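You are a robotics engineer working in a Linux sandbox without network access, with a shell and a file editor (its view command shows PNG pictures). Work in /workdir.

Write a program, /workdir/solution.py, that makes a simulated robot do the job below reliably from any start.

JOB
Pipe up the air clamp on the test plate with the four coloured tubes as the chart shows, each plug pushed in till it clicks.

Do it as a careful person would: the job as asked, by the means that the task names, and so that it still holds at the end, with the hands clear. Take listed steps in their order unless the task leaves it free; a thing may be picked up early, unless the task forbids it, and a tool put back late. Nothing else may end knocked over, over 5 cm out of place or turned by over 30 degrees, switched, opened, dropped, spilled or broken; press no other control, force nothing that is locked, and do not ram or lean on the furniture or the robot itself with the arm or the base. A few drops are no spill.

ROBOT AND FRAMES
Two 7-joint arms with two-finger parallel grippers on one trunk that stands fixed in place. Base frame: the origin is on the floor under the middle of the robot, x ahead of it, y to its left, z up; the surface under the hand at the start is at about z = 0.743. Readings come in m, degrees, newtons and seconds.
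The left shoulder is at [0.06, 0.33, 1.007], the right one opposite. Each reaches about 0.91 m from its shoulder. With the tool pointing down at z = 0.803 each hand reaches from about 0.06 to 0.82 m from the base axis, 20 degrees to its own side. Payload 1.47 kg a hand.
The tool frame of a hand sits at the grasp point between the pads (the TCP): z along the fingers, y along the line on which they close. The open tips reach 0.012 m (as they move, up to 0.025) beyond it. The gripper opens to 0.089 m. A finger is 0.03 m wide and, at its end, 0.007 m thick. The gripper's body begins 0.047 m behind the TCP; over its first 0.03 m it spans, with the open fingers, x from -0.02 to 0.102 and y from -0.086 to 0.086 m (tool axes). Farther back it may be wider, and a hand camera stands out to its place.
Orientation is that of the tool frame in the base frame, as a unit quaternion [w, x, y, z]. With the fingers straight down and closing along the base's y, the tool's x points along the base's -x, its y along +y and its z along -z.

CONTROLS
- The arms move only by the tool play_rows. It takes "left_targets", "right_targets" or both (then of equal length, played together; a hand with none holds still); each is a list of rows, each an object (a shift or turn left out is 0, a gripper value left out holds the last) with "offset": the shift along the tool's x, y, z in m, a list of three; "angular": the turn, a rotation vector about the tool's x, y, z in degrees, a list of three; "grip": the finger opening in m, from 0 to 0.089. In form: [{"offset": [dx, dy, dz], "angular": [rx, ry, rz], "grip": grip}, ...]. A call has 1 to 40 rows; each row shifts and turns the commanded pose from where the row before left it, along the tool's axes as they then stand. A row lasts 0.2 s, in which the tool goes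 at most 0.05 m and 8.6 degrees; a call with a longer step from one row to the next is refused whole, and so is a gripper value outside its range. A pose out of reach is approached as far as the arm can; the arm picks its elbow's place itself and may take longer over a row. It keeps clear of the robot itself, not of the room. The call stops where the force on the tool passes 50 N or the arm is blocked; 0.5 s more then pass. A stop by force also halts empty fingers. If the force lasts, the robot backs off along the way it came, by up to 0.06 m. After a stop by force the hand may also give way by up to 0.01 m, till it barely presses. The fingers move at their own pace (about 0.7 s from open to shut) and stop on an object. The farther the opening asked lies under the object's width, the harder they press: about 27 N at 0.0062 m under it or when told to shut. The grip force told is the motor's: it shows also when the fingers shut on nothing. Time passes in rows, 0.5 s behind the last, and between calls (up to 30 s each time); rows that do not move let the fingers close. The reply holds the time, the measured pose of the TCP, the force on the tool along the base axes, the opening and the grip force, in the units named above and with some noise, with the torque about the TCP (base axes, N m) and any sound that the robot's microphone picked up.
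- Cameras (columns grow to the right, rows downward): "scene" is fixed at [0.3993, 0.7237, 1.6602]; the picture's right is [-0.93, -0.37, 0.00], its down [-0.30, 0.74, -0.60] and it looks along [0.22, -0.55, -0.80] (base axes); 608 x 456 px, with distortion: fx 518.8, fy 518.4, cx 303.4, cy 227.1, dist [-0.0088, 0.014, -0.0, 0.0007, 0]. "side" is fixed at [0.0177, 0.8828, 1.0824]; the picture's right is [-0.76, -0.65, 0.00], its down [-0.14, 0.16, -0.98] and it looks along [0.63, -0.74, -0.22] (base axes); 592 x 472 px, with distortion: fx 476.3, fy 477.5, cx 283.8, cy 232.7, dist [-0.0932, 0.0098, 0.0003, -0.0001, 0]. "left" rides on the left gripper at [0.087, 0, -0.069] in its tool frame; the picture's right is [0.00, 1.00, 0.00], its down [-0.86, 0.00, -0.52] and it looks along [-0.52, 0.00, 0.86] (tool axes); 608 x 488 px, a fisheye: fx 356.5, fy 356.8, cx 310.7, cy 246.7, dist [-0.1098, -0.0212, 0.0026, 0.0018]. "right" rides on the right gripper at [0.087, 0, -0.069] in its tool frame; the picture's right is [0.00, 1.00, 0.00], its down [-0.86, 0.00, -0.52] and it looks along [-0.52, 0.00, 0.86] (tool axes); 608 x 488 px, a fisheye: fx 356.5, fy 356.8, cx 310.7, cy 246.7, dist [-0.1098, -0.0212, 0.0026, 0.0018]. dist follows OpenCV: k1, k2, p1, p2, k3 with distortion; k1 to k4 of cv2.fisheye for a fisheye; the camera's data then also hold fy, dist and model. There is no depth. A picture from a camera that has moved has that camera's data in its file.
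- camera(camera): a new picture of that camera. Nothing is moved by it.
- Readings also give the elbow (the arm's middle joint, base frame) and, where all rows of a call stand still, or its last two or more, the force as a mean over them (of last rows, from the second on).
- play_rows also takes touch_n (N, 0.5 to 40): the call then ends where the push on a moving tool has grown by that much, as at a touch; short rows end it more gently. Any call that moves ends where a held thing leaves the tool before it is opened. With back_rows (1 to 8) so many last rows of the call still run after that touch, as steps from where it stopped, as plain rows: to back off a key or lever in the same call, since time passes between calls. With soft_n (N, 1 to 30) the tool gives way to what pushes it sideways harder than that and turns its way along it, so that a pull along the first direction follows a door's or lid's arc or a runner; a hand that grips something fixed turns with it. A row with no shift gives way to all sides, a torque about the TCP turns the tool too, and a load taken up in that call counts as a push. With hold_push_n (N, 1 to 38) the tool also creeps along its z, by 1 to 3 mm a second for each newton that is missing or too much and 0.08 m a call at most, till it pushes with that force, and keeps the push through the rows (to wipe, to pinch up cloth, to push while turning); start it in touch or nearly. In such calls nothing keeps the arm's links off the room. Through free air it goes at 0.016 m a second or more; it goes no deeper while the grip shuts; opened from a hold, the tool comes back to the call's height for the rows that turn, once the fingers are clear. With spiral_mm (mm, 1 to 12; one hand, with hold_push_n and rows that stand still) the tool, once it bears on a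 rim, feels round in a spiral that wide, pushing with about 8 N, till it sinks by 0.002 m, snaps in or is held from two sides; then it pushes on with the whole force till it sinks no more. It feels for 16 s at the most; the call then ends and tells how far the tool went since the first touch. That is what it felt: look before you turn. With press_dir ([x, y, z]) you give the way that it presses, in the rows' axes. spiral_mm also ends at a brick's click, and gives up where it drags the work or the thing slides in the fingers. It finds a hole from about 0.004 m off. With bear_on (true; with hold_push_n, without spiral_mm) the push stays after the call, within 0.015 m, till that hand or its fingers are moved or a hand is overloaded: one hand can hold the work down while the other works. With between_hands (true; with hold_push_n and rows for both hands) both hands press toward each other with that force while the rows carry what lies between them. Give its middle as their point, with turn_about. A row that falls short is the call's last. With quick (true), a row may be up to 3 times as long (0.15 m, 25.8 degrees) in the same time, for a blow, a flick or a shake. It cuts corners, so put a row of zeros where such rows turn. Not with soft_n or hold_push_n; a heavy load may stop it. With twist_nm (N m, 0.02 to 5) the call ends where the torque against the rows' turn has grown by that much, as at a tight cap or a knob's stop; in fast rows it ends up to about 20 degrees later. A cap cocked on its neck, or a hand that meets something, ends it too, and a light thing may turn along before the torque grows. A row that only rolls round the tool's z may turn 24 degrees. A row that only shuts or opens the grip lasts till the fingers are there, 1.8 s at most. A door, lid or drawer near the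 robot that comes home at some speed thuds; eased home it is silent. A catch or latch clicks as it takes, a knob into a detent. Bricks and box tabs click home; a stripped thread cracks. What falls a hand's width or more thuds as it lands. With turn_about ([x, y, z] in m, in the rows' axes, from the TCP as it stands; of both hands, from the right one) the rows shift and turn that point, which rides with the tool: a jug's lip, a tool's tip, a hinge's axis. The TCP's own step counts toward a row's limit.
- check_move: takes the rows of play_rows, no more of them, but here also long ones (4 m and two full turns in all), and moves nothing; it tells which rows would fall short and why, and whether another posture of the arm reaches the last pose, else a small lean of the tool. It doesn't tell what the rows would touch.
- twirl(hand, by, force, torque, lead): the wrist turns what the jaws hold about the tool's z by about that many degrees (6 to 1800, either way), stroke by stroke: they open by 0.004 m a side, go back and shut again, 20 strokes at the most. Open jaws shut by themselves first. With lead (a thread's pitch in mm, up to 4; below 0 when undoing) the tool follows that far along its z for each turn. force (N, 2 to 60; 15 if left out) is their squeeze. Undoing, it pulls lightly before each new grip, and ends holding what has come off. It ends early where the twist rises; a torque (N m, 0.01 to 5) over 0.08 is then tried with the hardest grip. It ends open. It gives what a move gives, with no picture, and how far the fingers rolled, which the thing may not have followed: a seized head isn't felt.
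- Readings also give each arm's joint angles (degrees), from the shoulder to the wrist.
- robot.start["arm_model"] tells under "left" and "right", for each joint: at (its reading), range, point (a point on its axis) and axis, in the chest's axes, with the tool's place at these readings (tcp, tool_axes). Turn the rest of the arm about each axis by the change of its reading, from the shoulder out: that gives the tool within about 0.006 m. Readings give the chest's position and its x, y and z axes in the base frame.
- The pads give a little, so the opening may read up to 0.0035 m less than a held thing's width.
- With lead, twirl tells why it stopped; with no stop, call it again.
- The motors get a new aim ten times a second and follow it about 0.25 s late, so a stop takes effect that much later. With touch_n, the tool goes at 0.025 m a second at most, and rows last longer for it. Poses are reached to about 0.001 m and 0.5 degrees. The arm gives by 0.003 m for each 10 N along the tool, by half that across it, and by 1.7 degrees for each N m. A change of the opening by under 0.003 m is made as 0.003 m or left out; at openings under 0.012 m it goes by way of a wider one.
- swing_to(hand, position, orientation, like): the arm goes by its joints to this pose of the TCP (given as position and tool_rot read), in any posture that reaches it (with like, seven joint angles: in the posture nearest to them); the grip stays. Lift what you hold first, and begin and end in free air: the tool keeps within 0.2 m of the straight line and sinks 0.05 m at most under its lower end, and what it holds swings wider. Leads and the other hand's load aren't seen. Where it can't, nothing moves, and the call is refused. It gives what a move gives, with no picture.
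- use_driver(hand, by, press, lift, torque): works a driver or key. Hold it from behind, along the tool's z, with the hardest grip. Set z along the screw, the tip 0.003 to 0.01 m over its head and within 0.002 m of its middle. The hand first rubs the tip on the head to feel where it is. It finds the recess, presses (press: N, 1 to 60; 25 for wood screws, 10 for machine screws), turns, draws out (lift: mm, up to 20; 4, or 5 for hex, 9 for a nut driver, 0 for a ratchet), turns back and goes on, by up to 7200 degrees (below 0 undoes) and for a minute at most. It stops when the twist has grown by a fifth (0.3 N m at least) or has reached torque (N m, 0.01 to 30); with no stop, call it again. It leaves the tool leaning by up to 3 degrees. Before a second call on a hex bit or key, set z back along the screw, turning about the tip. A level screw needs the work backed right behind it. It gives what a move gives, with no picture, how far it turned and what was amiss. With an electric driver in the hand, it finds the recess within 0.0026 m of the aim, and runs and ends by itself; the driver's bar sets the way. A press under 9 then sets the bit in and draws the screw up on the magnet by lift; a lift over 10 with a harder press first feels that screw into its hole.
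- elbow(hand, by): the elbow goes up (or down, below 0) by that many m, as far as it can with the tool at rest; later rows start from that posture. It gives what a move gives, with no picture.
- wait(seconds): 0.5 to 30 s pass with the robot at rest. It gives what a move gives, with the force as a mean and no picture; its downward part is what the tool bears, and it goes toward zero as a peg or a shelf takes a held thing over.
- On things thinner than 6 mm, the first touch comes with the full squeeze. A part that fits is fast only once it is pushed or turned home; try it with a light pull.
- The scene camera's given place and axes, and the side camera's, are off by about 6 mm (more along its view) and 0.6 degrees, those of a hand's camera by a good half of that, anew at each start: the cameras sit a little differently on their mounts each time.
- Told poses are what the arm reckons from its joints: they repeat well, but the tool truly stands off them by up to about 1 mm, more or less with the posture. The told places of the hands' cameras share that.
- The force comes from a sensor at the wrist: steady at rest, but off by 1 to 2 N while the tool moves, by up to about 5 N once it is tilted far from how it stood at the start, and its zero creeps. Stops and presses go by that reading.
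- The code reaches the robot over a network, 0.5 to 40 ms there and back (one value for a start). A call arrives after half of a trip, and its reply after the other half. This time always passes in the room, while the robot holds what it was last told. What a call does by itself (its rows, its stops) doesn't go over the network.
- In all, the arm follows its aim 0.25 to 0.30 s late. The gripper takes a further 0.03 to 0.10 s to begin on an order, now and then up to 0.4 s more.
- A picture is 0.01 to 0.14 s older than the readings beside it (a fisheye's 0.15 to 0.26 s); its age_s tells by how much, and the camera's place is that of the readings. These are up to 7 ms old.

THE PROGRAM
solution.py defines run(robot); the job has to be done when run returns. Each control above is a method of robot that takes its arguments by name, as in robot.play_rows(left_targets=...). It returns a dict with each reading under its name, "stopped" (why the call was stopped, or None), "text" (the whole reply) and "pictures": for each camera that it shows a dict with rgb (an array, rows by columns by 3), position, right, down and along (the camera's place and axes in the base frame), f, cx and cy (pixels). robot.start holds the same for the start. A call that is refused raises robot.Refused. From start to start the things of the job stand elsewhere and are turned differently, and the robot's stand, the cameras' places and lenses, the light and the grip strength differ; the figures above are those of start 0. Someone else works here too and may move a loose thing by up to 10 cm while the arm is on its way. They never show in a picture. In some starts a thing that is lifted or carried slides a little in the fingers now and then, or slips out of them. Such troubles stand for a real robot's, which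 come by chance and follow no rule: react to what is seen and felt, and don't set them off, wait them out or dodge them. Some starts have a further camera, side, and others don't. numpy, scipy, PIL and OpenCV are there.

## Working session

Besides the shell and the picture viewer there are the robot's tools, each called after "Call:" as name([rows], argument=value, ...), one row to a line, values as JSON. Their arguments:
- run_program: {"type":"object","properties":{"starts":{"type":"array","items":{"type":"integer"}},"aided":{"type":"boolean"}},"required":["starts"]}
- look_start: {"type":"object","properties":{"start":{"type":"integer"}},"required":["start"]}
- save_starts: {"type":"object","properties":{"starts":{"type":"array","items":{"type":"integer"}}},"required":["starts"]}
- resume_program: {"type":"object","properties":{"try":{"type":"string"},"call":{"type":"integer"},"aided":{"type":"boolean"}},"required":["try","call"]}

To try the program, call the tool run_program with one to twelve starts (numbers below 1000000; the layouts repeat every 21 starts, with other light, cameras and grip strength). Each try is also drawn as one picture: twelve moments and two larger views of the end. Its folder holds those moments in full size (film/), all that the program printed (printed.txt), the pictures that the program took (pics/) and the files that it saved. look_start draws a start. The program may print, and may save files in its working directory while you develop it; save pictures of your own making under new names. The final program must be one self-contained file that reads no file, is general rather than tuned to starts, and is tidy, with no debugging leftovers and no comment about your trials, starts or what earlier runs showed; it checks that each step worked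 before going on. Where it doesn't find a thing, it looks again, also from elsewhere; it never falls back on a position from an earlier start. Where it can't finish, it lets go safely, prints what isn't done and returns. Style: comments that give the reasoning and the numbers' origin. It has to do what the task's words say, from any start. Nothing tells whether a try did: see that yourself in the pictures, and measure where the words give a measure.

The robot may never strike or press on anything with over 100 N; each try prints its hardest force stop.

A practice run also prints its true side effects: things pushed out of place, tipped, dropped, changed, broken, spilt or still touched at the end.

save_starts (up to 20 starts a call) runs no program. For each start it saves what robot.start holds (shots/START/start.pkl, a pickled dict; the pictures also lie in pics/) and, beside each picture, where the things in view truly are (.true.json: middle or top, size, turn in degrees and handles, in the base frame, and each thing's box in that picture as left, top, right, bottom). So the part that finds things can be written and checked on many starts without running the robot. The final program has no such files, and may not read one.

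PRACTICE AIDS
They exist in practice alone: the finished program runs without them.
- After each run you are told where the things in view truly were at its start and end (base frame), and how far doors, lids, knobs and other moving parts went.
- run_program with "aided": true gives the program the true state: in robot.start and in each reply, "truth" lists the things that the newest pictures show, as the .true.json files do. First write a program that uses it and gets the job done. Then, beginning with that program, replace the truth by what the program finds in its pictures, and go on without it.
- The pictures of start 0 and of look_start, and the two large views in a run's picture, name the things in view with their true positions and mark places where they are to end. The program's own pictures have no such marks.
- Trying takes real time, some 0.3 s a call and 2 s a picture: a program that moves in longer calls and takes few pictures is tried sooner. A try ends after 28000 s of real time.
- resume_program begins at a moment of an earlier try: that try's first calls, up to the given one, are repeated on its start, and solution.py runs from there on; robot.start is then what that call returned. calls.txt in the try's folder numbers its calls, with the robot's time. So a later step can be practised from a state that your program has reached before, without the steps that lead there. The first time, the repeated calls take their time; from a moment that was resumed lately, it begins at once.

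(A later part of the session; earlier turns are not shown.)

View /workdir/view/z2.png

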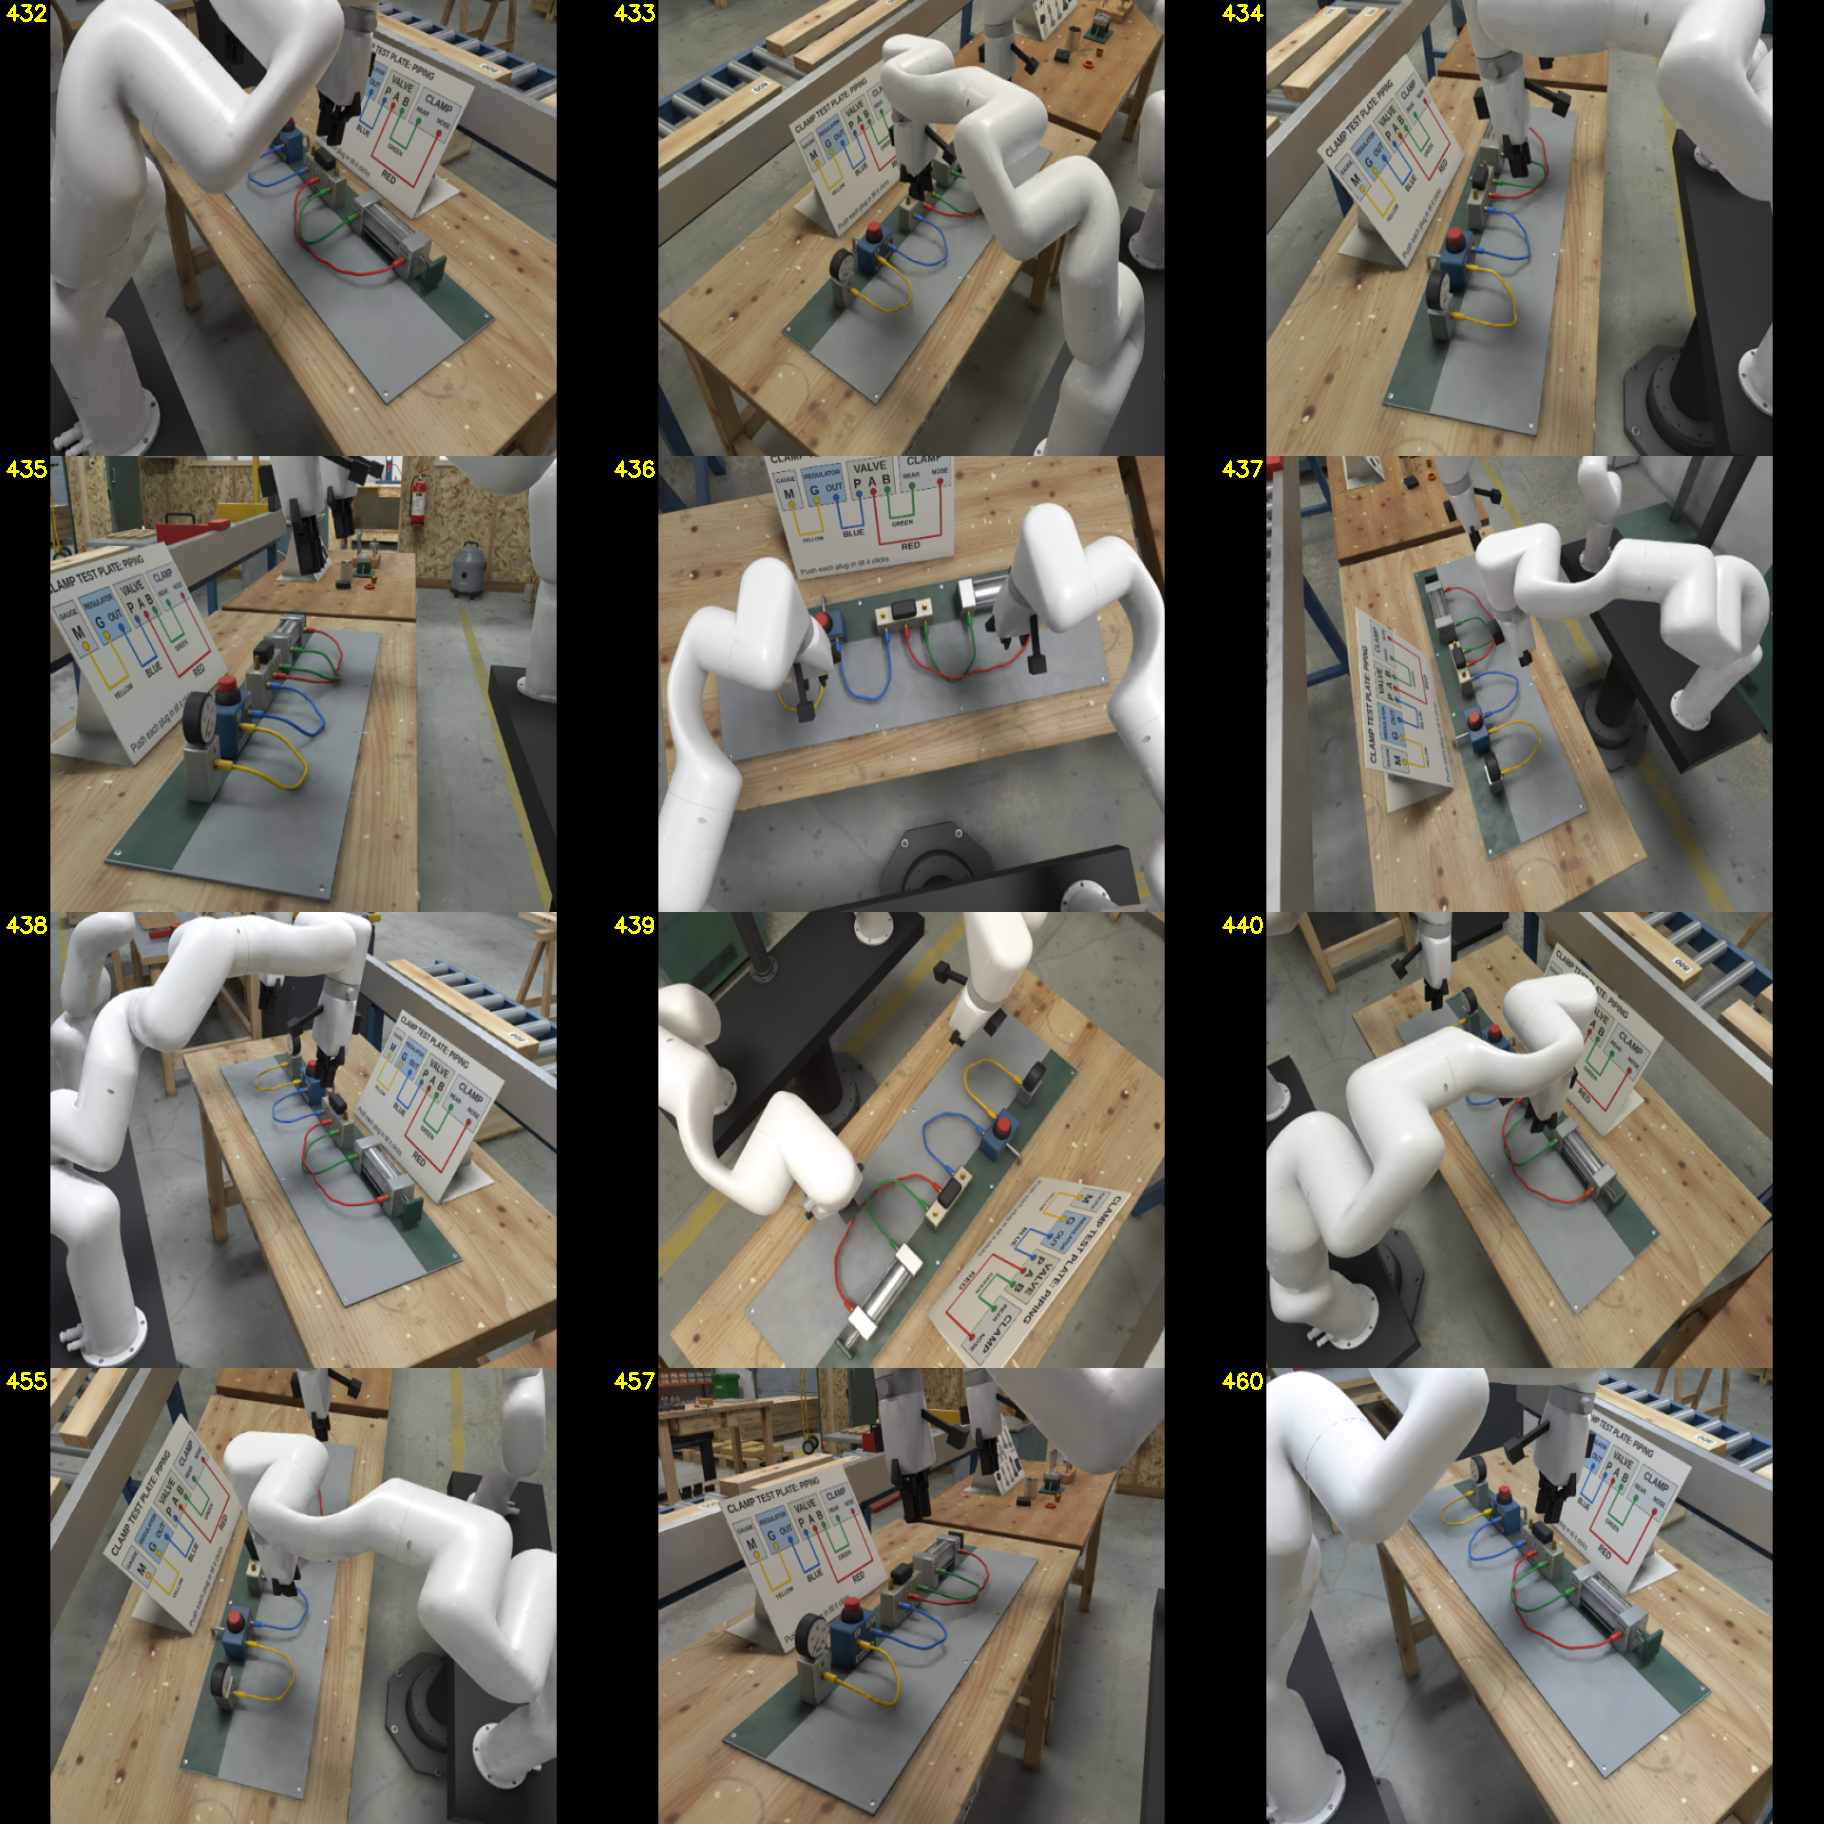

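```bash
cd /workdir; cat src/p8_job.py
```

```text
# ---------------------------------------------------------------- the job
class Step:
    """One thing to do: take a hold with a hand, and carry it along the path that route(hold) gives."""

    def __init__(self, hand, hold, route=None, port=None, raking=None):
        self.hand, self.hold, self.route, self.port, self.raking = hand, hold, route, port, raking


class Job:
    def __init__(self, robot):
        self.rig = Rig(robot)
        self.plugged = set()        # ports that have their plug
        self.doubted = set()        # those of them whose plug may have come loose since
        self.pressed = set()        # those that have been pressed home again
        self.depths = {}            # how deep each plug was seen to sit after its last push
        self.tried = []             # (hand, hold) where a step went wrong, or a shift began or ended
        self.shifts = dict.fromkeys(COLOURS, 0)     # how often each tube has been shifted
        self.balks = dict.fromkeys(COLOURS, 0)      # and how often in a row it could not be taken
        self.plate = self.casts = self.chart = None

    # ------------------------------------------------------------ looking
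    def look(self, hand):
        view = self.rig.look(hand)
        read_colours(view, self.plate, self.casts[hand])
        return view

    def look_from(self, paths):
        self.rig.go(paths, rest=2)
        return [self.look(hand) for hand in paths]

    def over(self, hand, to):
        """The way to a pose over the fixtures: up, across and down."""
        now = self.rig.at(hand)
        high = [moved(at, UP * max(TRAVEL_Z - at[2], 0.0)) for at in (now, to)]
        return [eased(hand, at, -WRIST_SLACK) for at in high] + [to]

    def set_out(self, hand, to):
        """Take a hand to a pose, and the other one out of its way."""
        idle = next(other for other in HANDS if other != hand)
        parked = pose([0.40, 0.53 * SIDE[idle], 1.08], *self.rig.at(idle)[3:])
        self.rig.unwind(hand)
        self.rig.go({hand: self.over(hand, to), idle: self.over(idle, eased(idle, parked, 30.0))}, grip=OPEN, rest=2)

    def overview(self, again):
        """Look down on the bench with both hands; each time that it is again, from other places too."""
        def facing_ports(hand, u, v):       # the wrist is wound whichever way lets it face them best
            at, now = pose(self.plate.to_base([u, SIDE[hand] * v, 0.25]), self.plate.yaw, -12.0), self.rig.at(hand)[3]
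            return min((eased(hand, path[0], 12.0) for path in windings(hand, at[None])),
                       key=lambda at: abs(wrap(at[3] - self.plate.yaw)) + abs(at[3] - now) / 40.0)

        # From the first place, 0.25 over the ports, the picture just reaches past the bench's edge.
        places, views = [(-0.12, 0.20), (-0.19, 0.36), (-0.20, 0.15), (-0.02, 0.30)], []
        for u, v in places[:1] + [places[1 + k % 3] for k in range(min(again, 3))]:
            views += self.look_from({hand: self.over(hand, facing_ports(hand, u, v)) for hand in HANDS})
        self.plate.set_plugs(self.plugged)
        seen = Overview(views, self.plate, self.chart, self.plugged)
        if self.rig.heard("pop"):
            self.doubted |= self.plugged
        for name in COLOURS:
            for port in self.plugged & set(self.chart[name]):
                # A tug draws a plug out by up to 7 mm without a sound.  That is mended when no more tugs will come.
                drawn_out = self.depth_lost(seen, name, port) > 0.001 and len(self.plugged) == len(PORT_V)
                if drawn_out or (port not in self.pressed and not self.looks_plugged(seen, name, port)):
                    self.doubted.add(port)
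        return seen

    def depth_lost(self, seen, name, port):
        """How far a plug has come out since the first look at it: good to 0.5 mm, as the camera's errors cancel."""
        home = Hold(name, before_port(self.plate, port, -0.012), self.plate.yaw)
        plug = fit_plug(seen.nearest(home.point + STUB[0][0] * home.axis), home, lambda point, yaw, pitch: [
            (point[2] - home.point[2]) / 0.00003, wrap(yaw - home.yaw) / 0.1, pitch / 0.1], "past_hand")
        depth = plug.point @ home.axis
        return self.depths.setdefault(port, depth) - depth if plug.quality > 0.55 else 0.0

    def looks_plugged(self, seen, name, port):
        """Where no finger hides them, the back of the sleeve and the tube's first bit show before the port."""
        line = self.plate.port(port) - np.outer(np.arange(0.018, 0.038, 0.002), self.plate.axes[0])
        return colour_at(seen.nearest(line[-1]), name, line, "past_hand", witnesses=0).mean() > 0.6

    # ------------------------------------------------------------ choosing
    def raised(self):
        return [name for name in COLOURS if self.plugged & set(self.chart[name])]

    def squeeze(self, views, hold):
        """A cost for other tubes under the fingers.  At first none are put up with.  But they yield to a
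        gentle hand, so from the second time in a row that a tube could not be taken, more and more are."""
        cost = crowding(views, hold, self.raised())
        return cost if cost <= 0.5 * max(self.balks[hold.colour] - 1, 0) ** 2 else np.inf

    def second_route(self, hand, first, second):
        def route(plug):
            paths = windings(hand, second_path(self.plate, plug, first, second))
            if not paths:
                return np.inf, None
            inserted = moved(paths[0][-1], (STAND_OFF + 0.012) * self.plate.axes[0])
            return strain(hand, np.vstack([paths[0], inserted])), paths[0]
        return route

    def first_route(self, hand, port, angle):
        def route(plug):
            grasp, ways = self.rig.wound(hand, grasp_pose(plug)), []
            for end, in windings(hand, holding(before_port(self.plate, port, STAND_OFF), self.plate.yaw)[None]):
                path, cost = first_path(self.plate, hand, grasp, end, plug.colour, port, angle, bool(self.plugged))
                inserted = moved(end, (STAND_OFF + 0.012) * self.plate.axes[0])
                ways.append((cost + strain(hand, np.vstack([path, inserted])) + abs(end[3] - grasp[3]) / 900.0, path))
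            return min(ways, key=lambda way: way[0])
        return route

    def shift_route(self, hand, change):
        """Take a tube by a spot and put it down as change(spot) says: at a point, turned by an angle,
        and carried there by way of two points in the air."""
        def route(spot):
            best, (point, turn, airborne) = (np.inf, None), change(spot)
            for flip in (0.0, 180.0):
                start = grasp_pose(spot) + [0.0, 0.0, 0.0, flip, 0.0, 0.0]
                end = pose([*point[:2], self.plate.floor(point) + FINGERTIP + 0.012], start[3] + turn)
                for path in windings(hand, np.array([start, moved(start, UP * 0.04), end])):
                    high = [eased(hand, pose(via + UP * FINGERTIP, at[3]), -WRIST_SLACK) for via, at in zip(airborne, path[::2])]
                    path = np.array([*path[:2], *high, moved(path[2], UP * 0.04), path[2]])
                    cost = strain(hand, path) + abs(path[0, 3] - self.rig.at(hand)[3]) / 900.0
                    if cost < best[0] and fits(self.plate, path[0]):
                        best = cost, path
            return best
        return route

    def tails(self, name, first, second):
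        """The angles at which the tail may be laid so that a hand can finish the tube, with their costs."""
        options = []
        for angle, cost in tail_angles(name):
            free = tail_end(self.plate, name, first, angle)
            cost += min(self.second_route(hand, first, second)(free)[0] for hand in HANDS)
            cost += 0.4 * (angle * (PORT_V[second] - PORT_V[first]) < 0.0)      # the longer way round
            if cost < np.inf:
                options.append((angle, cost))
        return options

    def plug_steps(self, seen, plug):
        """The ways to bring this plug to a port, with their costs."""
        hangs = self.plate.to_plate(plug.point)[0] < BENCH[0] - 0.027      # past the edge by more than its sleeve
        squeeze = self.squeeze(seen.views, plug)
        if hangs or squeeze == np.inf or not fits(self.plate, grasp_pose(plug)):
            return []
        steps = []
        for hand, (port, other) in itertools.product(HANDS, itertools.permutations(self.chart[plug.colour])):
            if port in self.plugged or stretch(hand, grasp_pose(plug)) > REACH:
                continue
            if other in self.plugged:
                routes = [(self.second_route(hand, other, port), 0.0)]
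            else:
                routes = [(self.first_route(hand, port, angle), cost) for angle, cost in self.tails(plug.colour, port, other)]
            steps += [(cost + squeeze + route(plug)[0] + self.bad_luck(hand, plug), Step(hand, plug, route, port))
                      for route, cost in routes]
        return [step for step in steps if step[0] < np.inf]

    def swings(self, seen, name, port):
        """For a tube that is plugged in at one end: spots to take it by and ways to swing its tail about
        the port, each with a cost."""
        plate, span, pivot = self.plate, SPAN[name], before_port(self.plate, port, 0.009)
        spots = [(abs(np.linalg.norm(spot.point - pivot) - 0.7 * span) / 0.1, spot) for spot in seen.spots[name]
                 if 0.14 < np.linalg.norm(spot.point - pivot) < span - 0.06]    # there it lies on the bench
        changes = []
        for angle, cost in self.tails(name, port, next(other for other in self.chart[name] if other != port)):
            def swing(spot, way=plate.yaw + 180.0 - angle):
                point = pivot + (np.linalg.norm((spot.point - pivot)[:2]) - 0.015) * heading(way)
                point[2] = spot.point[2]
                along = spot.yaw + 180.0 * (spot.axis @ (spot.point - pivot) < 0.0)
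                # High enough for a hanging plug to clear the bench's edge, and nearer the port so as not to pull.
                return point, wrap(way - along), np.array([spot.point, point]) + UP * 0.11 + 0.025 * plate.axes[0]
            cost += 2.0 * (crowding(seen.views, tail_end(plate, name, port, angle), self.raised()) > 0.0)
            changes.append((cost, swing))
        return spots, changes

    def lays(self, seen, name):
        """The same for a loose tube, best taken near its middle.  It is laid along the plate, and carried
        over the plate too: it could spring or creep off the bench if it came down near the edge."""
        plate, span = self.plate, SPAN[name]
        middle, ends, changes = seen.middle(name), [end.point for end in seen.ends(name)], []
        for u, v in itertools.product((-0.11, -0.15, -0.185), np.arange(-0.25, 0.26, 0.1)):
            place = plate.to_base([u, v, 0.0])
            place[2] = plate.floor(place) + PLUG_R
            plugs = [Hold(name, place + s * span / 2.0 * plate.axes[1], plate.yaw + s * 90.0) for s in (1, -1)]
            costs = [cost for plug in plugs for cost, _ in self.plug_steps(seen, plug)]
            if costs and np.linalg.norm(place - middle) > 0.05:
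                line = place + np.outer(np.linspace(-0.55, 0.55, 80) * span, plate.axes[1])
                crowded = any(colour_at(seen.nearest(place), other, line + du * plate.axes[0]).max() > 0.8
                              for other in COLOURS if other != name for du in (-0.02, 0.0, 0.02))
                crowded += self.caged(line, self.raised()).any()

                def lay(spot, place=place):
                    # The tube lands in line with the piece that is held.  Its longer end, seen or not, has to
                    # hang clear of the loops, and is laid out as the hand comes down from over the middle.
                    turn = (plate.yaw - spot.yaw) % 180.0 - 90.0
                    off = np.copysign(np.linalg.norm(spot.point - middle), (spot.point - middle) @ spot.axis)
                    start = spot.point + max(-0.15 - plate.to_plate(spot.point)[0], 0.0) * plate.axes[0]
                    airborne = np.array([start, place]) + UP * (span - np.linalg.norm(ends - spot.point, axis=1).min() + 0.05)
                    return place + off * heading(spot.yaw + turn), turn, airborne
                changes.append((min(costs) + crowded + 0.4 * (u < -0.17) + abs(v) / 2.0, lay))

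        def pinned(spot):       # lifted where loops hold it down on both sides, a tube would kink
            along = (under_loops - spot.point) @ spot.axis
            return (along < 0.005).any() and (along > -0.005).any()

        points = np.array([spot.point for spot in seen.spots[name]])
        under_loops = points[self.caged(points, self.raised(), 0.0)]
        return [(np.linalg.norm(spot.point - middle) / 0.1 + 4.0 * pinned(spot), spot) for spot in seen.spots[name]], changes

    def shift_steps(self, seen, name):
        """The ways to lay a tube so that one of its plugs can be brought to a port, with their costs."""
        if len(seen.spots[name]) < 2:
            return []
        taken = self.plugged & set(self.chart[name])
        spots, changes = self.swings(seen, name, *taken) if taken else self.lays(seen, name)
        spots = [(cost + self.squeeze(seen.views, spot), spot) for cost, spot in spots]
        free = ((cost, spot) for cost, spot in sorted(spots, key=lambda entry: entry[0] + self.bad_luck(None, entry[1]))
                if cost < np.inf
                and any(fits(self.plate, grasp_pose(spot) + [0.0, 0.0, 0.0, flip, 0.0, 0.0]) for flip in (0.0, 180.0)))
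        steps = []
        for (spot_cost, spot), (change_cost, change), hand in itertools.product(
                itertools.islice(free, 6), sorted(changes, key=lambda entry: entry[0])[:6], HANDS):
            route = self.shift_route(hand, change)
            cost, path = route(spot)
            if cost < np.inf:
                cost += self.bad_luck(hand, spot) + self.bad_luck(None, Hold(name, path[-1, :3], 0.0, is_plug=False))
                steps.append((cost + spot_cost + change_cost, Step(hand, spot, route)))
        return steps

    def rake_steps(self, seen, name):
        """The ways to rake a tube away from the fixtures, or a plug away from the rim, with their costs.
        Raked near its middle, a tube moves as a whole; next to a plug the fingers' heels would land on it."""
        plate, steps = self.plate, []
        holds = [(spot, -0.11, np.linalg.norm(spot.point - np.mean([other.point for other in seen.spots[name]], 0)) / 0.1)
                 for spot in seen.spots[name] if plate.to_plate(spot.point)[0] > -0.075 and name not in self.raised()
                 and all(np.linalg.norm(spot.point - plug.point) > 0.04 for plug in seen.plugs[name])]
        holds += [(plug, -0.255, 1.0) for plug in seen.plugs[name] if -0.24 < plate.to_plate(plug.point)[0] < PLATE[0]]
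        for (hold, to, cost), side in itertools.product(holds, (1.0, -1.0)):
            path = rake_path(plate, hold, side, to) if abs(hold.axis @ plate.axes[0]) < 0.6 else None
< truncated lines 239-354 >
...    hold = self.find_again(step, views, first, 0.05)
        if hold.is_plug:
            # Two views give the height to 1 mm and the slope to 2 degrees.  If the plug lies flat, or they
            # sink it into the plate, or disagree because it is still creeping, the bench gives them better.
            both = plug_from(views, [first, hold], plate)
            (u, v, _), rise = plate.to_plate(hold.point), both.point[2] - hold.point[2]
            sunk = rise < -0.002 and u > PLATE[0] + TIP and abs(v) < PLATE[3] - TIP
            if both.quality < 0.68 and hold.quality < 0.8:
                raise Trouble(f"the two looks at the {hold} disagree")
            if both.quality >= 0.68 and not sunk and (abs(rise) > 0.0025 or abs(both.pitch) > 4.5):
                hold = both
        squeeze = self.squeeze(views, hold)
        if squeeze == np.inf:
            raise Trouble(f"another tube is too near the {hold}")
        return hold, path_for(hold), squeeze > 0.0

    def check_grip(self, hand, hold):
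        """The pads may read 3.5 mm too little.  To shift a tube, its sleeve will do as well."""
        if not 2.0 * (PLUG_R if hold.is_plug else TUBE_R) - 0.0035 < self.rig.width(hand) < 2.0 * PLUG_R + 0.002:
            raise Trouble(f"the {hold.colour} {'plug' if hold.is_plug else 'tube'} is not in the fingers")

    def take(self, hand, hold, grasp):
        """Go down till the fingertips feel the bench, or to the grasp where nothing is under them, and grip.
        Gives the hold's place in the tool frame and how far the hand leans against it."""
        rig = self.rig
        rig.go({hand: [moved(grasp, UP * 0.02)]}, step=0.02)
        rig.settle(hand, moved(grasp, UP * 0.012))
        reply = rig.play({hand: [moved(grasp, UP * -0.003)]}, step=0.0015, touch_n=2.5)
        if not reply["stopped"]:
            rig.play({hand: [grasp]})
        elif rig.at(hand)[2] > grasp[2] + 0.003:
            raise Trouble(f"the fingers came down on something beside the {hold}")
        rig.grip(hand, 0.0)
        self.check_grip(hand, hold)
        at = rig.at(hand)
        return (hold.point - at[:3]) @ axes(at) * [1.0, 0.0, 1.0], at[4] - hold.pitch

    def rake(self, step):
        rig, hand, (down, out) = self.rig, step.hand, step.raking
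        self.set_out(hand, moved(down, UP * 0.14))
        rig.grip(hand, 0.0)
        rig.go({hand: [moved(down, UP * 0.06)]}, step=0.02)
        if rig.play({hand: [moved(down, UP * 0.012)]}, step=0.005, touch_n=4.0)["stopped"]:
            raise Trouble(f"something lies over the {step.hold}")
        rig.settle(hand, moved(down, UP * 0.012))
        rig.play({hand: [moved(down, UP * -0.005)]}, step=0.0015, touch_n=2.5)
        above = rig.at(hand)[2] - down[2]
        if above > 0.003:
            raise Trouble(f"the fingers came down on something beside the {step.hold}")
        self.shifts[step.hold.colour] += 1
        self.tried.append((hand, step.hold))
        rig.play({hand: [moved(at, UP * (above + 0.001)) for at in (down, out)]}, step=0.005, touch_n=8.0)
        rig.go({hand: [moved(rig.at(hand), UP * 0.08)]}, step=0.02)
        rig.grip(hand, OPEN)

    def let_go(self, hand):
        """Put down what the hand holds, clear of the fixtures, then open it and lift it."""
        rig, plate = self.rig, self.plate
        at = rig.at(hand)
        if 0.002 < rig.width(hand) < 0.018 and at[2] > plate.floor(at[:3]) + 0.04:
            u = plate.to_plate(at[:3])[0]
            at = moved(at, (np.clip(u, -0.27, -0.07) - u) * plate.axes[0])
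            down = pose([*at[:2], plate.floor(at[:3]) + FINGERTIP + 0.01], at[3], TILT)
            if not rig.play({hand: [at, moved(down, UP * min(at[2] - down[2], 0.04))]}, step=0.03)["stopped"]:
                rig.play({hand: [down]}, step=0.005, touch_n=3.0)
        rig.grip(hand, OPEN)
        at = rig.at(hand)
        if at[2] < TRAVEL_Z - 0.1:
            rig.play({hand: [moved(at, UP * 0.06 - 0.008 * plate.axes[0])]}, step=0.02)

    # ------------------------------------------------------------ plugging in
    def push(self, hand, tip, hole, zero):
        """Push the held plug in from just before the hole.  Tells whether it clicked.

        A straight plug clicks at 15 to 17 N and slides in the fingers at about 24 N.  The arm gives
        sideways under the push, and that or a slant jams the stem.  So the push grows step by step,
        each step gives way to the sideways force, and from 18 N on the plug is rocked, not forced."""
        rig, inward = self.rig, self.plate.axes[0]

        def load():
            return (zero - rig.force(hand)) @ inward

        def depth():
            return (rig.at(hand)[:3] + axes(rig.at(hand)) @ tip - hole) @ inward

        def advance(by):
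            reply = rig.nudge(hand, by * inward + (rig.force(hand) - zero + load() * inward) / STIFF_ACROSS)
            if reply["stopped"] or rig.width(hand) < 0.009:
                raise Trouble("the plug left the fingers or the hand was blocked during the push")

        def build_up(force):
            for _ in range(12):
                if load() > force or rig.heard("snap", forget=False):
                    break
                advance(np.clip((force + 1.0 - load()) / STIFF_ALONG, 0.001, 0.0025))

        rig.heard("snap")
        advance(0.006)
        build_up(7.5)
        if depth() < 0.003:     # in the bore it would be 5 mm deep by now, so it seems to be on the rim
            advance(-load() / STIFF_ALONG - 0.002)
            if load() < -2.0:   # but the seal holds it back, with 3 N or more: the depth was misjudged
                hole = hole + (depth() - 0.004) * inward
            else:
                rig.call("play_rows", **{hand + "_targets": [{}] * 3}, hold_push_n=9.0, spiral_mm=5.0,
                         press_dir=(inward @ axes(rig.at(hand))).tolist(), turn_about=tip.tolist())
        for angle in (-4.0, 4.0, -7.0, 7.0):
            if depth() > 0.002 and not rig.heard("snap", forget=False):
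                build_up(18.0)
                if load() > 14.0:       # a plug that is not jammed jumps in as it clicks, and the push drops
                    rows = [{"angular": [0.0, way * angle / 5.0, 0.0]} for way in (1.0, -1.0) for _ in range(5)]
                    rig.call("play_rows", **{hand + "_targets": rows + [{}] * 3}, turn_about=tip.tolist())
        clicked = rig.heard("snap")
        if clicked:
            build_up(12.0)      # the click comes up to 2 mm before the collar meets the port
        for _ in range(2):      # a loaded arm would jump when the fingers open
            advance(-load() / STIFF_ALONG)
        return clicked

    def leave(self, hand):
        """Let go of a plug in its port, and go up and away from the fixtures."""
        self.rig.grip(hand, OPEN)
        at, inward = self.rig.at(hand), self.plate.axes[0]
        self.rig.go({hand: [moved(at, UP * 0.03 - 0.01 * inward), moved(at, UP * 0.07 - 0.04 * inward)]}, step=0.015)

    def insert(self, hand, colour, port, in_hand, lean):
        """From the stand-off: line the plug up with the port and push it in.  Tells whether it clicked;
        if not, the hand is at the stand-off again."""
        rig, plate, (inward, left, _) = self.rig, self.plate, self.plate.axes
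        stand_off, zero = rig.at(hand), rig.force(hand)
        view = self.look(hand)
        # The picture gives the port's place sideways.  Its height is best taken from the survey, as
        # the plug's was at the grasp: then an error in it cancels.
        hole, pixel = plate.port(port), see_port(view, plate.port(port), plate.yaw, 0.005)
        if pixel is not None:
            hole += (view.on_plane(pixel, hole, inward) - hole) @ left * left
        # A plug that has not moved in the fingers is seen within 1 mm of its place and 2 +- 2 degrees
        # nose down.  More than that is a slide, which is allowed for, or mended by a new grasp.
        plug = held_plug(view, colour, in_hand)
        slid, turned = (plug.point - stand_off[:3]) @ axes(stand_off) - in_hand, stand_off[4] - plug.pitch - 2.0 - lean
        if plug.quality < 0.65 or np.linalg.norm(slid) > 0.005 or not -4.0 - lean < turned < 15.0:
            raise Trouble(f"the {colour} plug has slid in the fingers")
        if np.linalg.norm(slid) > 0.0012 or abs(turned) > 5.0:
            in_hand, lean = in_hand + slid, max(lean + turned, 2.0)
        ready = holding(hole - (TIP + 0.004) * inward, stand_off[3] + wrap(plate.yaw - stand_off[3]), lean, in_hand)
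        rig.go({hand: [ready]}, step=0.008)
        rig.settle(hand, ready)
        clicked = self.push(hand, in_hand + TIP * inward @ axes(ready), hole, zero)
        if not clicked:
            rig.go({hand: [moved(rig.at(hand), -0.015 * inward), stand_off]}, step=0.005, rest=2)
        return clicked

    def press(self, port, clicked=True):
        """Take hold of the plug in a port once more and push it home; or find that it is gone.
        One that has not clicked before has to click now."""
        rig, plate, inward = self.rig, self.plate, self.plate.axes[0]
        print("pressing", port, "again")
        self.doubted.discard(port)
        self.pressed.add(port)
        self.depths.pop(port, None)
        grasp = holding(before_port(plate, port, -0.006), plate.yaw)    # on the sleeve, home or 7 mm short
        hand, path = min(((hand, path) for hand in HANDS for path in windings(hand, grasp[None])),
                         key=lambda way: strain(*way) + stretch(*way)[0])
        grasp, back = path[0], moved(path[0], UP * 0.06 - 0.04 * inward)
        try:
            self.set_out(hand, back)
            zero = rig.force(hand)
            if see_port(rig.look(hand), plate.port(port), plate.yaw, 0.005) is None:
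                rig.go({hand: [moved(grasp, UP * 0.03)]}, step=0.015)
                if rig.play({hand: [grasp]}, step=0.003, touch_n=4.0)["stopped"]:
                    raise Trouble(f"something lies over the plug in {port}")
                rig.grip(hand, 0.0)
            if 0.009 < rig.width(hand) < 0.015:
                clicked |= self.push(hand, IN_HAND + TIP * inward @ axes(grasp), plate.port(port), zero)
            else:
                clicked = False
        except Trouble as trouble:
            print("  that failed:", trouble)
        self.plugged = self.plugged | {port} if clicked else self.plugged - {port}
        self.leave(hand)

    def carry_out(self, step, guarded):
        rig, hand = self.rig, step.hand
        hold, path, crowded = self.close_look(step)
        in_hand, lean = self.take(hand, hold, path[0])
        # A tube that runs under another or between the fixtures could snag as it is lifted, and a crowded
        # grasp may have caught a second tube.  A plug pulls out at 10 N or more.
        rig.go({hand: path[1:2]}, step=0.015)
        last = len(path) - 1 if crowded else 2 if guarded else 1
        if last > 1 and rig.play({hand: path[2:last + 1]}, touch_n=8.0)["stopped"]:
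            nearest = np.linalg.norm(path[2:last + 1, :3] - rig.at(hand)[:3], axis=1).argmin()
            rig.play({hand: path[nearest + 1:0:-1]}, step=0.03)
            raise Trouble(f"the {hold.colour} tube caught on something or slipped")
        rig.go({hand: path[last:]}, step=0.03, turn=7.0, rest=2)
        self.check_grip(hand, hold)
        if not step.port:
            self.shifts[hold.colour] += 1
            self.tried += [(hand, hold), (hand, Hold(hold.colour, path[-1, :3], 0.0, is_plug=False))]
            self.let_go(hand)
            return
        try:
            if not any(self.insert(hand, hold.colour, step.port, in_hand, lean) for _ in range(2)):
                raise Trouble(f"the {hold.colour} plug did not click into {step.port}")
        except Trouble:
            if rig.width(hand) < 0.009 and (rig.at(hand) - path[-1])[:3] @ self.plate.axes[0] > STAND_OFF / 2.0:
                self.leave(hand)        # lost during the push, the plug may well be standing in the port
                self.press(step.port, clicked=rig.heard("snap"))
                if step.port in self.plugged:
                    return
            elif hold.colour in self.raised() and rig.width(hand) > 0.002:
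                # A bent tube would spring off anywhere: unbend it before it is put down.
                rig.go({hand: path[:0:-1]}, step=0.015, turn=7.0)
            raise
        self.plugged.add(step.port)
        self.pressed.discard(step.port)
        self.leave(hand)

    def attempt(self, step, seen):
        name = step.hold.colour
        print(f"{step.hand} hand: {step.hold} to {step.port or 'a better place'}")
        near_fixtures = any(self.plate.to_plate(spot.point)[0] > -0.012 for spot in seen.spots[name])
        try:
            if step.route:
                self.carry_out(step, name not in self.raised() and (seen.covered[name] or near_fixtures))
            else:
                self.rake(step)
            self.balks[name] = 0
        except Trouble as trouble:
            print("  that failed:", trouble)
            self.balks[name] += 1
            self.tried.append((step.hand, step.hold))
            self.let_go(step.hand)

    def work(self):
        """Look, do the best next step, and look again, until the last look shows all plugs in."""
        self.plate, self.casts = survey(self.rig)
        self.chart = read_chart(self.rig, self.plate)
        print("the chart shows", ", ".join(f"{name} from {a} to {b}" for name, (a, b) in self.chart.items()))
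        again = 0
        for _ in range(70):     # eight steps would do if all lay well and nothing slipped
            try:
                seen = self.overview(again)
                if len(self.plugged - self.doubted) == len(PORT_V):
                    return
                step = None if self.doubted else self.choose(seen)
                again = 0 if step or self.doubted else again + 1
                for port in sorted(self.doubted):
                    self.press(port)
                if step:
                    self.attempt(step, seen)
                elif again:
                    self.balks = {name: count + 1 for name, count in self.balks.items()}
            except Trouble as trouble:
                print("  that failed:", trouble)
                again += 1
                for hand in HANDS:
                    self.rig.unwind(hand)
            if again > 6:
                raise Trouble("no tube that is left can be seen and reached")


def run(robot):
    job = Job(robot)
    try:
        job.work()
    except Trouble as trouble:
        print("stopped:", trouble)
    missing = sorted(set(PORT_V) - job.plugged | job.doubted)
    if not missing:
        print("done: all eight plugs clicked in")
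        return
    print("not done: no plug is known to be home in", ", ".join(missing))
    for hand in HANDS if job.plate else ():
        with contextlib.suppress(Trouble):
            job.let_go(hand)
```

```bash
cd /workdir; wc -l src/*.py; cat src/p7*.py; tail -40 runs/043_start438/calls.txt | cut -c1-220
```

```text
   59 src/p1_head.py
  141 src/p2_geom.py
  119 src/p3_ports.py
  225 src/p4_plugs.py
  173 src/p5_paths.py
  124 src/p6_rig.py
  148 src/p7_survey.py
  628 src/p8_job.py
 1617 total


# ---------------------------------------------------------------- looking the work over
def look_with_both(rig, frame, u, v, w, yaw, tilt, roll=0.0):
    """Pictures from this pose of the left hand, in the frame of a plate, and from its mirror image."""
    rig.go({hand: [eased(hand, rig.wound(hand, pose(frame.to_base([u, s * v, w]), frame.yaw + s * yaw, tilt, s * roll)), 5.0)]
            for hand, s in SIDE.items()}, grip=OPEN, rest=2)
    return [rig.look(hand) for hand in HANDS]


def survey(rig):
    """Find the plate, then look at its ports from several sides to calibrate both cameras."""
    views = []
    for place in ((0.51, 0.17, 0.97), (0.56, 0.25, 0.97), (0.46, 0.14, 0.97), (0.60, 0.14, 1.04)):
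        views += look_with_both(rig, Plate(np.zeros(3), 0.0), *place, 0.0, 15.0)
        plate = find_plate(views)
        if plate:
            break
    else:
        raise Trouble("the test plate's ports were not found")
    for k, at in enumerate((
            (-0.19, 0.15, 0.15, 0.0, -15.0, 0.0),       # this one shows the fingertips before the plain mat
            (-0.13, 0.15, 0.09, 0.0, 20.0, 0.0), (-0.09, 0.15, 0.16, 45.0, 10.0, 0.0),
            (-0.12, 0.22, 0.12, 15.0, 12.0, 22.0), (-0.10, 0.26, 0.10, 10.0, 15.0, 0.0),
            (-0.09, 0.13, 0.13, 20.0, 10.0, -10.0))):
        views += look_with_both(rig, plate, *at)
        if k >= 3:
            for within in (0.016, 0.005):
                plate, rig.mounts, counts = adjust(views, plate, rig.mounts, within)
            if min(counts.values()) >= 12:      # twice as many numbers as a mount has unknowns, twice over
                break
    if min(counts.values()) < 6:
        raise Trouble("the ports were seen too seldom to calibrate the cameras")
    return plate, {hand: colour_cast([view for view in views if view.hand == hand], plate) for hand in HANDS}


def chart_lines(view, plate):
    """The chart has the ports in a row, in their order on the plate, and a line hangs from each in its
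    tube's colour.  Gives the lines' colours from the left, for each level at which all eight show."""
    rgb = view.flatten(view.rgb.astype(np.float32), plate.to_base([0.22, 0.46, 0.19]),
                       -0.001 * plate.axes[1], -0.002 * UP, (100, 920))
    light = np.log(cv2.blur(rgb, (3, 3)) + 20.0)
    # A line is 5 mm wide and has the same paper 8 mm to each side.  Its tint against that paper is free
    # of the light's colour, and 0.25 to 0.9 deep; grain stays under 0.1.
    before, after = np.roll(light, 8, 1), np.roll(light, -8, 1)
    paper = (before + after) / 2.0
    tint = (light - paper) @ np.exp(1j * np.radians([0.0, 120.0, 240.0]))
    depth = np.abs(tint)
    is_line = (depth > 0.14) & (depth == cv2.dilate(depth, np.ones((1, 11), np.uint8))) & (np.abs(before - after).max(2) < 0.12)
    levels = []
    for row in np.flatnonzero(is_line.sum(1) >= len(PORT_V)):
        white, hues = paper[row, is_line[row]].mean(1), np.angle(tint[row, is_line[row]], deg=True)
        levels.append(tuple(min(COLOURS, key=lambda name: abs(wrap(hue - COLOURS[name])))
                            for hue in hues[white > np.median(white) - 0.4]))   # the room behind is darker
    return [lines for lines in levels if all(lines.count(name) == 2 for name in COLOURS)]


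def read_chart(rig, plate):
    """The two ports of each colour, once a band 25 mm high or more shows the lines and nearly all of it agrees."""
    levels = []
    for at in ((-0.04, 0.13, 0.23, 0.0, 45.0), (0.0, 0.22, 0.28, 0.0, 40.0), (-0.10, 0.13, 0.20, -10.0, 42.0)):
        levels += [lines for view in look_with_both(rig, plate, *at) for lines in chart_lines(view, plate)]
        for lines in set(levels):
            if levels.count(lines) > max(12, 0.8 * len(levels)):
                return {name: tuple(port for port, line in zip(PORT_V, lines) if line == name) for name in COLOURS}
    raise Trouble("the chart could not be read")


def colour_at(views, name, points, mask="open", witnesses=1):
    """How surely a tube of this colour is at each point: every view that sees the point has to show it,
    and there have to be so many of them."""
    pixels = [view.project(points) for view in views]
    sees = np.array([sample(getattr(view, mask), px) > 0.5 for view, px in zip(views, pixels)])
    values = np.array([sample(view.colour[name], px) for view, px in zip(views, pixels)])
    return np.where(sees, values, 1.0).min(0) * (sees.sum(0) >= witnesses)


def crowding(views, hold, raised):
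    """How much of other tubes lies where the fingers have to go: 0 for none, and about 4 for one right
    under a finger.  Loose tubes lie flat; the raised ones, which are plugged in, are looked for up to the
    ports' height, and between the fingers too.  It takes two views to tell a tube's height, and to tell
    a loop of the tube itself from the part to be taken."""
    frame = np.array([hold.axis, heading(hold.yaw + 90.0), UP])
    middle, counts = hold.point - hold.axis * (0.010 if hold.is_plug else 0.0), []
    for name in COLOURS:
        boxes = [(0.0115, 0.022, -0.002, 0.002, 1 + (name == hold.colour))]
        if name in raised and name != hold.colour:
            boxes.append((0.0, 0.026, 0.014, 0.040, 2))
        for near, far, low, high, witnesses in boxes:
            grid = np.mgrid[-0.018:0.019:0.002, near:far:0.002, low:high:0.003].reshape(3, -1).T
            points = middle + np.vstack([grid, grid * [1.0, -1.0, 1.0]]) @ frame
            counts.append((colour_at(views, name, points, witnesses=witnesses) > 0.5).sum())
    return max(max(counts) - 5, 0) / 25.0       # a tube's width is 3 points; up to 5 are grain


class Overview:
    """The tubes as views from above show them: for each colour its free plugs, spots along it, and
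    whether something lies across it or hides a part of it."""

    def __init__(self, views, plate, chart, plugged):
        self.views, maps = views, [Map(view, plate) for view in views]
        self.plugs, self.spots, self.covered = {}, {}, {}
        for name, ports in chart.items():
            taken = [before_port(plate, port, -0.012) for port in ports if port in plugged]
            if len(taken) == 2:
                continue
            found, self.spots[name] = [], []
            for flat in maps:
                view = flat.view
                self.spots[name] += [spot for spot in flat.spots(name) if self.nearest(spot.point)[0] is view
                                     and box_distance(plate.to_plate(spot.point), BENCH) < 0.02]
                for guess in flat.plugs(name):
                    ray = unit(guess.point - view.place)
                    if -ray[2] > 0.6 and all(np.linalg.norm(np.cross(point - view.place, ray)) > 0.025 for point in taken):
                        plug = lying_plug(view, guess, plate)
                        if plug.quality > 0.68:     # a bare piece of tube gives about 0.55
                            found.append((plug.quality * guess.quality * -ray[2], plug))
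            self.plugs[name] = []
            for _, plug in sorted(found, key=lambda entry: -entry[0]):
                if len(self.plugs[name]) + len(taken) < 2 and all(
                        np.linalg.norm(plug.point - other.point) > 0.05 for other in self.plugs[name]):
                    self.plugs[name].append(plug)
            self.covered[name] = self.crossed(name, maps)

    def ends(self, name):
        """The two holds on a tube that lie farthest apart."""
        return max(itertools.combinations(self.spots[name] + self.plugs[name], 2), default=(),
                   key=lambda pair: np.linalg.norm(pair[0].point - pair[1].point))

    def middle(self, name):
        """Between those two.  If only one of them is a plug, the other end may be hidden."""
        a, b = sorted(self.ends(name), key=lambda end: end.is_plug)
        return (a.point + b.point) / 2.0 if a.is_plug == b.is_plug else b.point + SPAN[name] / 2.0 * unit(a.point - b.point)

    def nearest(self, point):
        """The view that looks most steeply on the point, in a list of one."""
        return [max(self.views, key=lambda view: sample(view.open, view.project(point[None]))[0]
                    - unit(point - view.place)[2])]

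    def crossed(self, name, maps):
        """A tube that runs under another one shows as two or more long pieces."""
        if not self.spots[name]:
            return True
        middle = np.median([spot.point for spot in self.spots[name]], 0)
        flat = next(flat for flat in maps if flat.view is self.nearest(middle)[0])
        on_bench = flat.colour[name][int((BENCH[0] - Map.CORNER[0]) / Map.STEP):]
        stats = cv2.connectedComponentsWithStats((on_bench > 0.4).astype(np.uint8))[2][1:]
        return (np.hypot(stats[:, 2], stats[:, 3]) * Map.STEP > 0.04).sum() > 1
338 636.0 s play_rows
339 636.9 s play_rows
340 639.1 s play_rows
341 640.7 s play_rows
342 642.2 s play_rows
343 643.6 s play_rows
344 646.8 s play_rows
345 648.1 s play_rows
346 651.3 s play_rows
347 652.6 s play_rows
348 655.8 s play_rows
349 657.2 s play_rows
350 661.7 s play_rows
351 664.0 s play_rows
352 665.6 s play_rows
353 667.0 s play_rows
354 668.9 s play_rows
355 677.5 s play_rows
356 678.6 s play_rows
357 678.7 s camera
358 680.0 s play_rows
359 682.6 s play_rows
360 683.6 s play_rows
361 685.7 s play_rows
362 687.1 s play_rows
363 690.3 s play_rows
364 691.6 s play_rows
365 694.8 s play_rows
366 696.3 s play_rows
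367 699.5 s play_rows
368 700.9 s play_rows
369 704.0 s play_rows
370 706.2 s play_rows
371 707.8 s play_rows
372 708.7 s play_rows
373 710.7 s play_rows
374 719.3 s play_rows
375 721.8 s play_rows
376 721.8 s camera
377 721.9 s camera
```

```bash
cd /workdir; cat dev/build.sh; ls -t dev | head -12; cat dev/hook.py | head -80; cat $(ls -t dev/e*.py | head -1); grep -h "pressing" runs/042_*/printed.txt runs/043_*/printed.txt
```

```text
#!/bin/bash
cd /workdir
if [ "$1" = final ]; then cat src/p*.py > solution.py; else cat src/p*.py dev/hook.py $1 > solution.py; fi
python3 -m py_compile solution.py && wc -l solution.py
final_d.py
q9.py
e21.py
ed40.py
q8.py
e20.py
q7.py
q6.py
q5.py
q4.py
q3.py
q2.py


# ---- development logging
import pickle as _pk
_LOG=[]; _TAG=['']
_F=open('dbg.txt','w',buffering=1)
def print(*a,**k):
    _F.write(' '.join(map(str,a))+'\n')

_look=Rig.look
def _look2(self,hand):
    v=_look(self,hand)
    pic=dict(self.now['pictures'][hand]); 
    _pk.dump(dict(hand=hand,pic=pic,at=v.at,mount=self.mounts[hand],tag=_TAG[0],truth=self.now.get('truth'),t=self.now.get('t'),width=self.now[hand+'_width']),open('v%03d.pkl'%len(_LOG),'wb'))
    print('   [pic %d %s %s t=%.1f]'%(len(_LOG),hand,_TAG[0],self.now.get('t',0)))
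    _LOG.append(1)
    return v
Rig.look=_look2
_call=Rig.call
def _call2(self,tool,**a):
    r=_call(self,tool,**a)
    if tool not in('camera','check_move'):
        hs=[h for h in HANDS if h+'_targets' in a or a.get('hand')==h]
        ex=[l for l in r['text'].split('\n') if not l.startswith(('t:','left_','right_','chest','left joints allow','right joints allow','stops so far','stopped in','truth'))]
        print('   t%.1f %s'%(r.get('t',0),tool[:4]),*['%s %s w%.4f F%s J%s'%(h[0],np.r_[self.at(h)[:3].round(4),self.at(h)[3:].round(1)].tolist(),self.now[h+'_width'],self.now[h+'_wrist_force'],[round(j) for j in self.now[h+'_joint angles']]) for h in hs],(r['stopped'] or '')[:80],str(ex)[:300] if ex else '')
    return r
Rig.call=_call2
np.set_printoptions(suppress=True,precision=4,linewidth=200)
_survey=survey
def survey(rig):
    plate,casts=_survey(rig)
    _pk.dump((plate.origin,plate.yaw,rig.mounts),open('plate.pkl','wb')); _pk.dump(casts,open('casts.pkl','wb'))
    print('plate',plate.origin,plate.yaw)
    return plate,casts
_take=Job.take
def _take2(self,hand,hold,grasp):
    print("hold", hold, round(hold.yaw), round(hold.pitch), round(hold.quality, 2))
    return _take(self,hand,hold,grasp)
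Job.take=_take2
_ins=Job.insert; _PORT=['']
def _ins2(self,hand,colour,port,in_hand,lean):
    _PORT[0]=port; c=_ins(self,hand,colour,port,in_hand,lean); print("inserted",port,c); return c
Job.insert=_ins2
_held=held_plug
def held_plug(view,colour,in_hand):
    p=_held(view,colour,in_hand)
    print("port",_PORT[0],(((p.point-view.at[:3])@axes(view.at)-in_hand)*1000).round(1),round(p.pitch,1),round(p.quality,2),(in_hand-IN_HAND).round(4))
    return p
_run=run
def run(robot):
    import traceback,builtins
    try: _run(robot)
    except Exception:
        print(traceback.format_exc())
    builtins.print(''.join(l for l in open('dbg.txt') if not l.startswith(('   ','port ','hold ','left hand','right hand','plate')) and ' True' not in l)[-1000:])

# fault injection: lose the plug half-way in (B/REAR/G/M), misjudge the depth (P, A), tug at OUT before the end
_push=Job.push; _DONE=set()
def _push2(self,hand,tip,hole,zero):
    rig=self.rig; port=_PORT[0]; inward=self.plate.axes[0]
    if port not in _DONE:
        _DONE.add(port)
        if port in ('B','REAR','G','M'):
            rig.nudge(hand,0.006*inward)
            for _ in range(6):
                if (zero-rig.force(hand))@inward>6: break
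                rig.nudge(hand,0.0015*inward+(rig.force(hand)-zero)*[0,1,1]/STIFF_ACROSS)
            rig.nudge(hand,(rig.force(hand)-zero)/STIFF_ALONG)
            rig.grip(hand,OPEN); rig.go({hand:[moved(rig.at(hand),UP*0.02)]},step=0.01); rig.grip(hand,0.0)
            print('INJECT lost',port); raise Trouble('injected loss')
        if port in ('P','A'):
            print('INJECT depth',port); hole=hole+0.004*inward
    return _push(self,hand,tip,hole,zero)
Job.push=_push2
_ov=Job.overview; _TUG=[]
def _ov2(self,again):
    if len(self.plugged)==7 and not _TUG and 'OUT' in self.depths:
        _TUG.append(1); rig=self.rig; plate=self.plate; inward=plate.axes[0]
        grasp = holding(before_port(plate, 'OUT', -0.010), plate.yaw)
        hand, path = min(((hand, path) for hand in HANDS for path in windings(hand, grasp[None])), key=lambda way: strain(*way) + stretch(*way)[0])
        grasp, back = path[0], moved(path[0], UP * 0.06 - 0.04 * inward)
        self.set_out(hand, back); zero=rig.force(hand)
        rig.go({hand: [moved(grasp, UP * 0.03)]}, step=0.015)
        rig.play({hand: [grasp]}, step=0.003, touch_n=4.0); rig.grip(hand,0.0); x0=rig.at(hand)[0]
        for k in range(12):
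            rig.nudge(hand,-0.001*inward+(rig.force(hand)-zero)*[0,1,1]/STIFF_ACROSS)
            if x0-rig.at(hand)[0]>0.002: break
        print('INJECT tug',x0-rig.at(hand)[0]); rig.nudge(hand,(rig.force(hand)-zero)/STIFF_ALONG); self.leave(hand)
    return _ov(self,again)
Job.overview=_ov2
_dl=Job.depth_lost
def _dl2(self,seen,name,port):
    d=_dl(self,seen,name,port)
    if len(self.plugged)==8: print('lost',port,round(d*1000,1))
    return d
Job.depth_lost=_dl2
pressing NOSE again
pressing REAR again
pressing B again
pressing A again
pressing B again
pressing M again
pressing NOSE again
pressing REAR again
```

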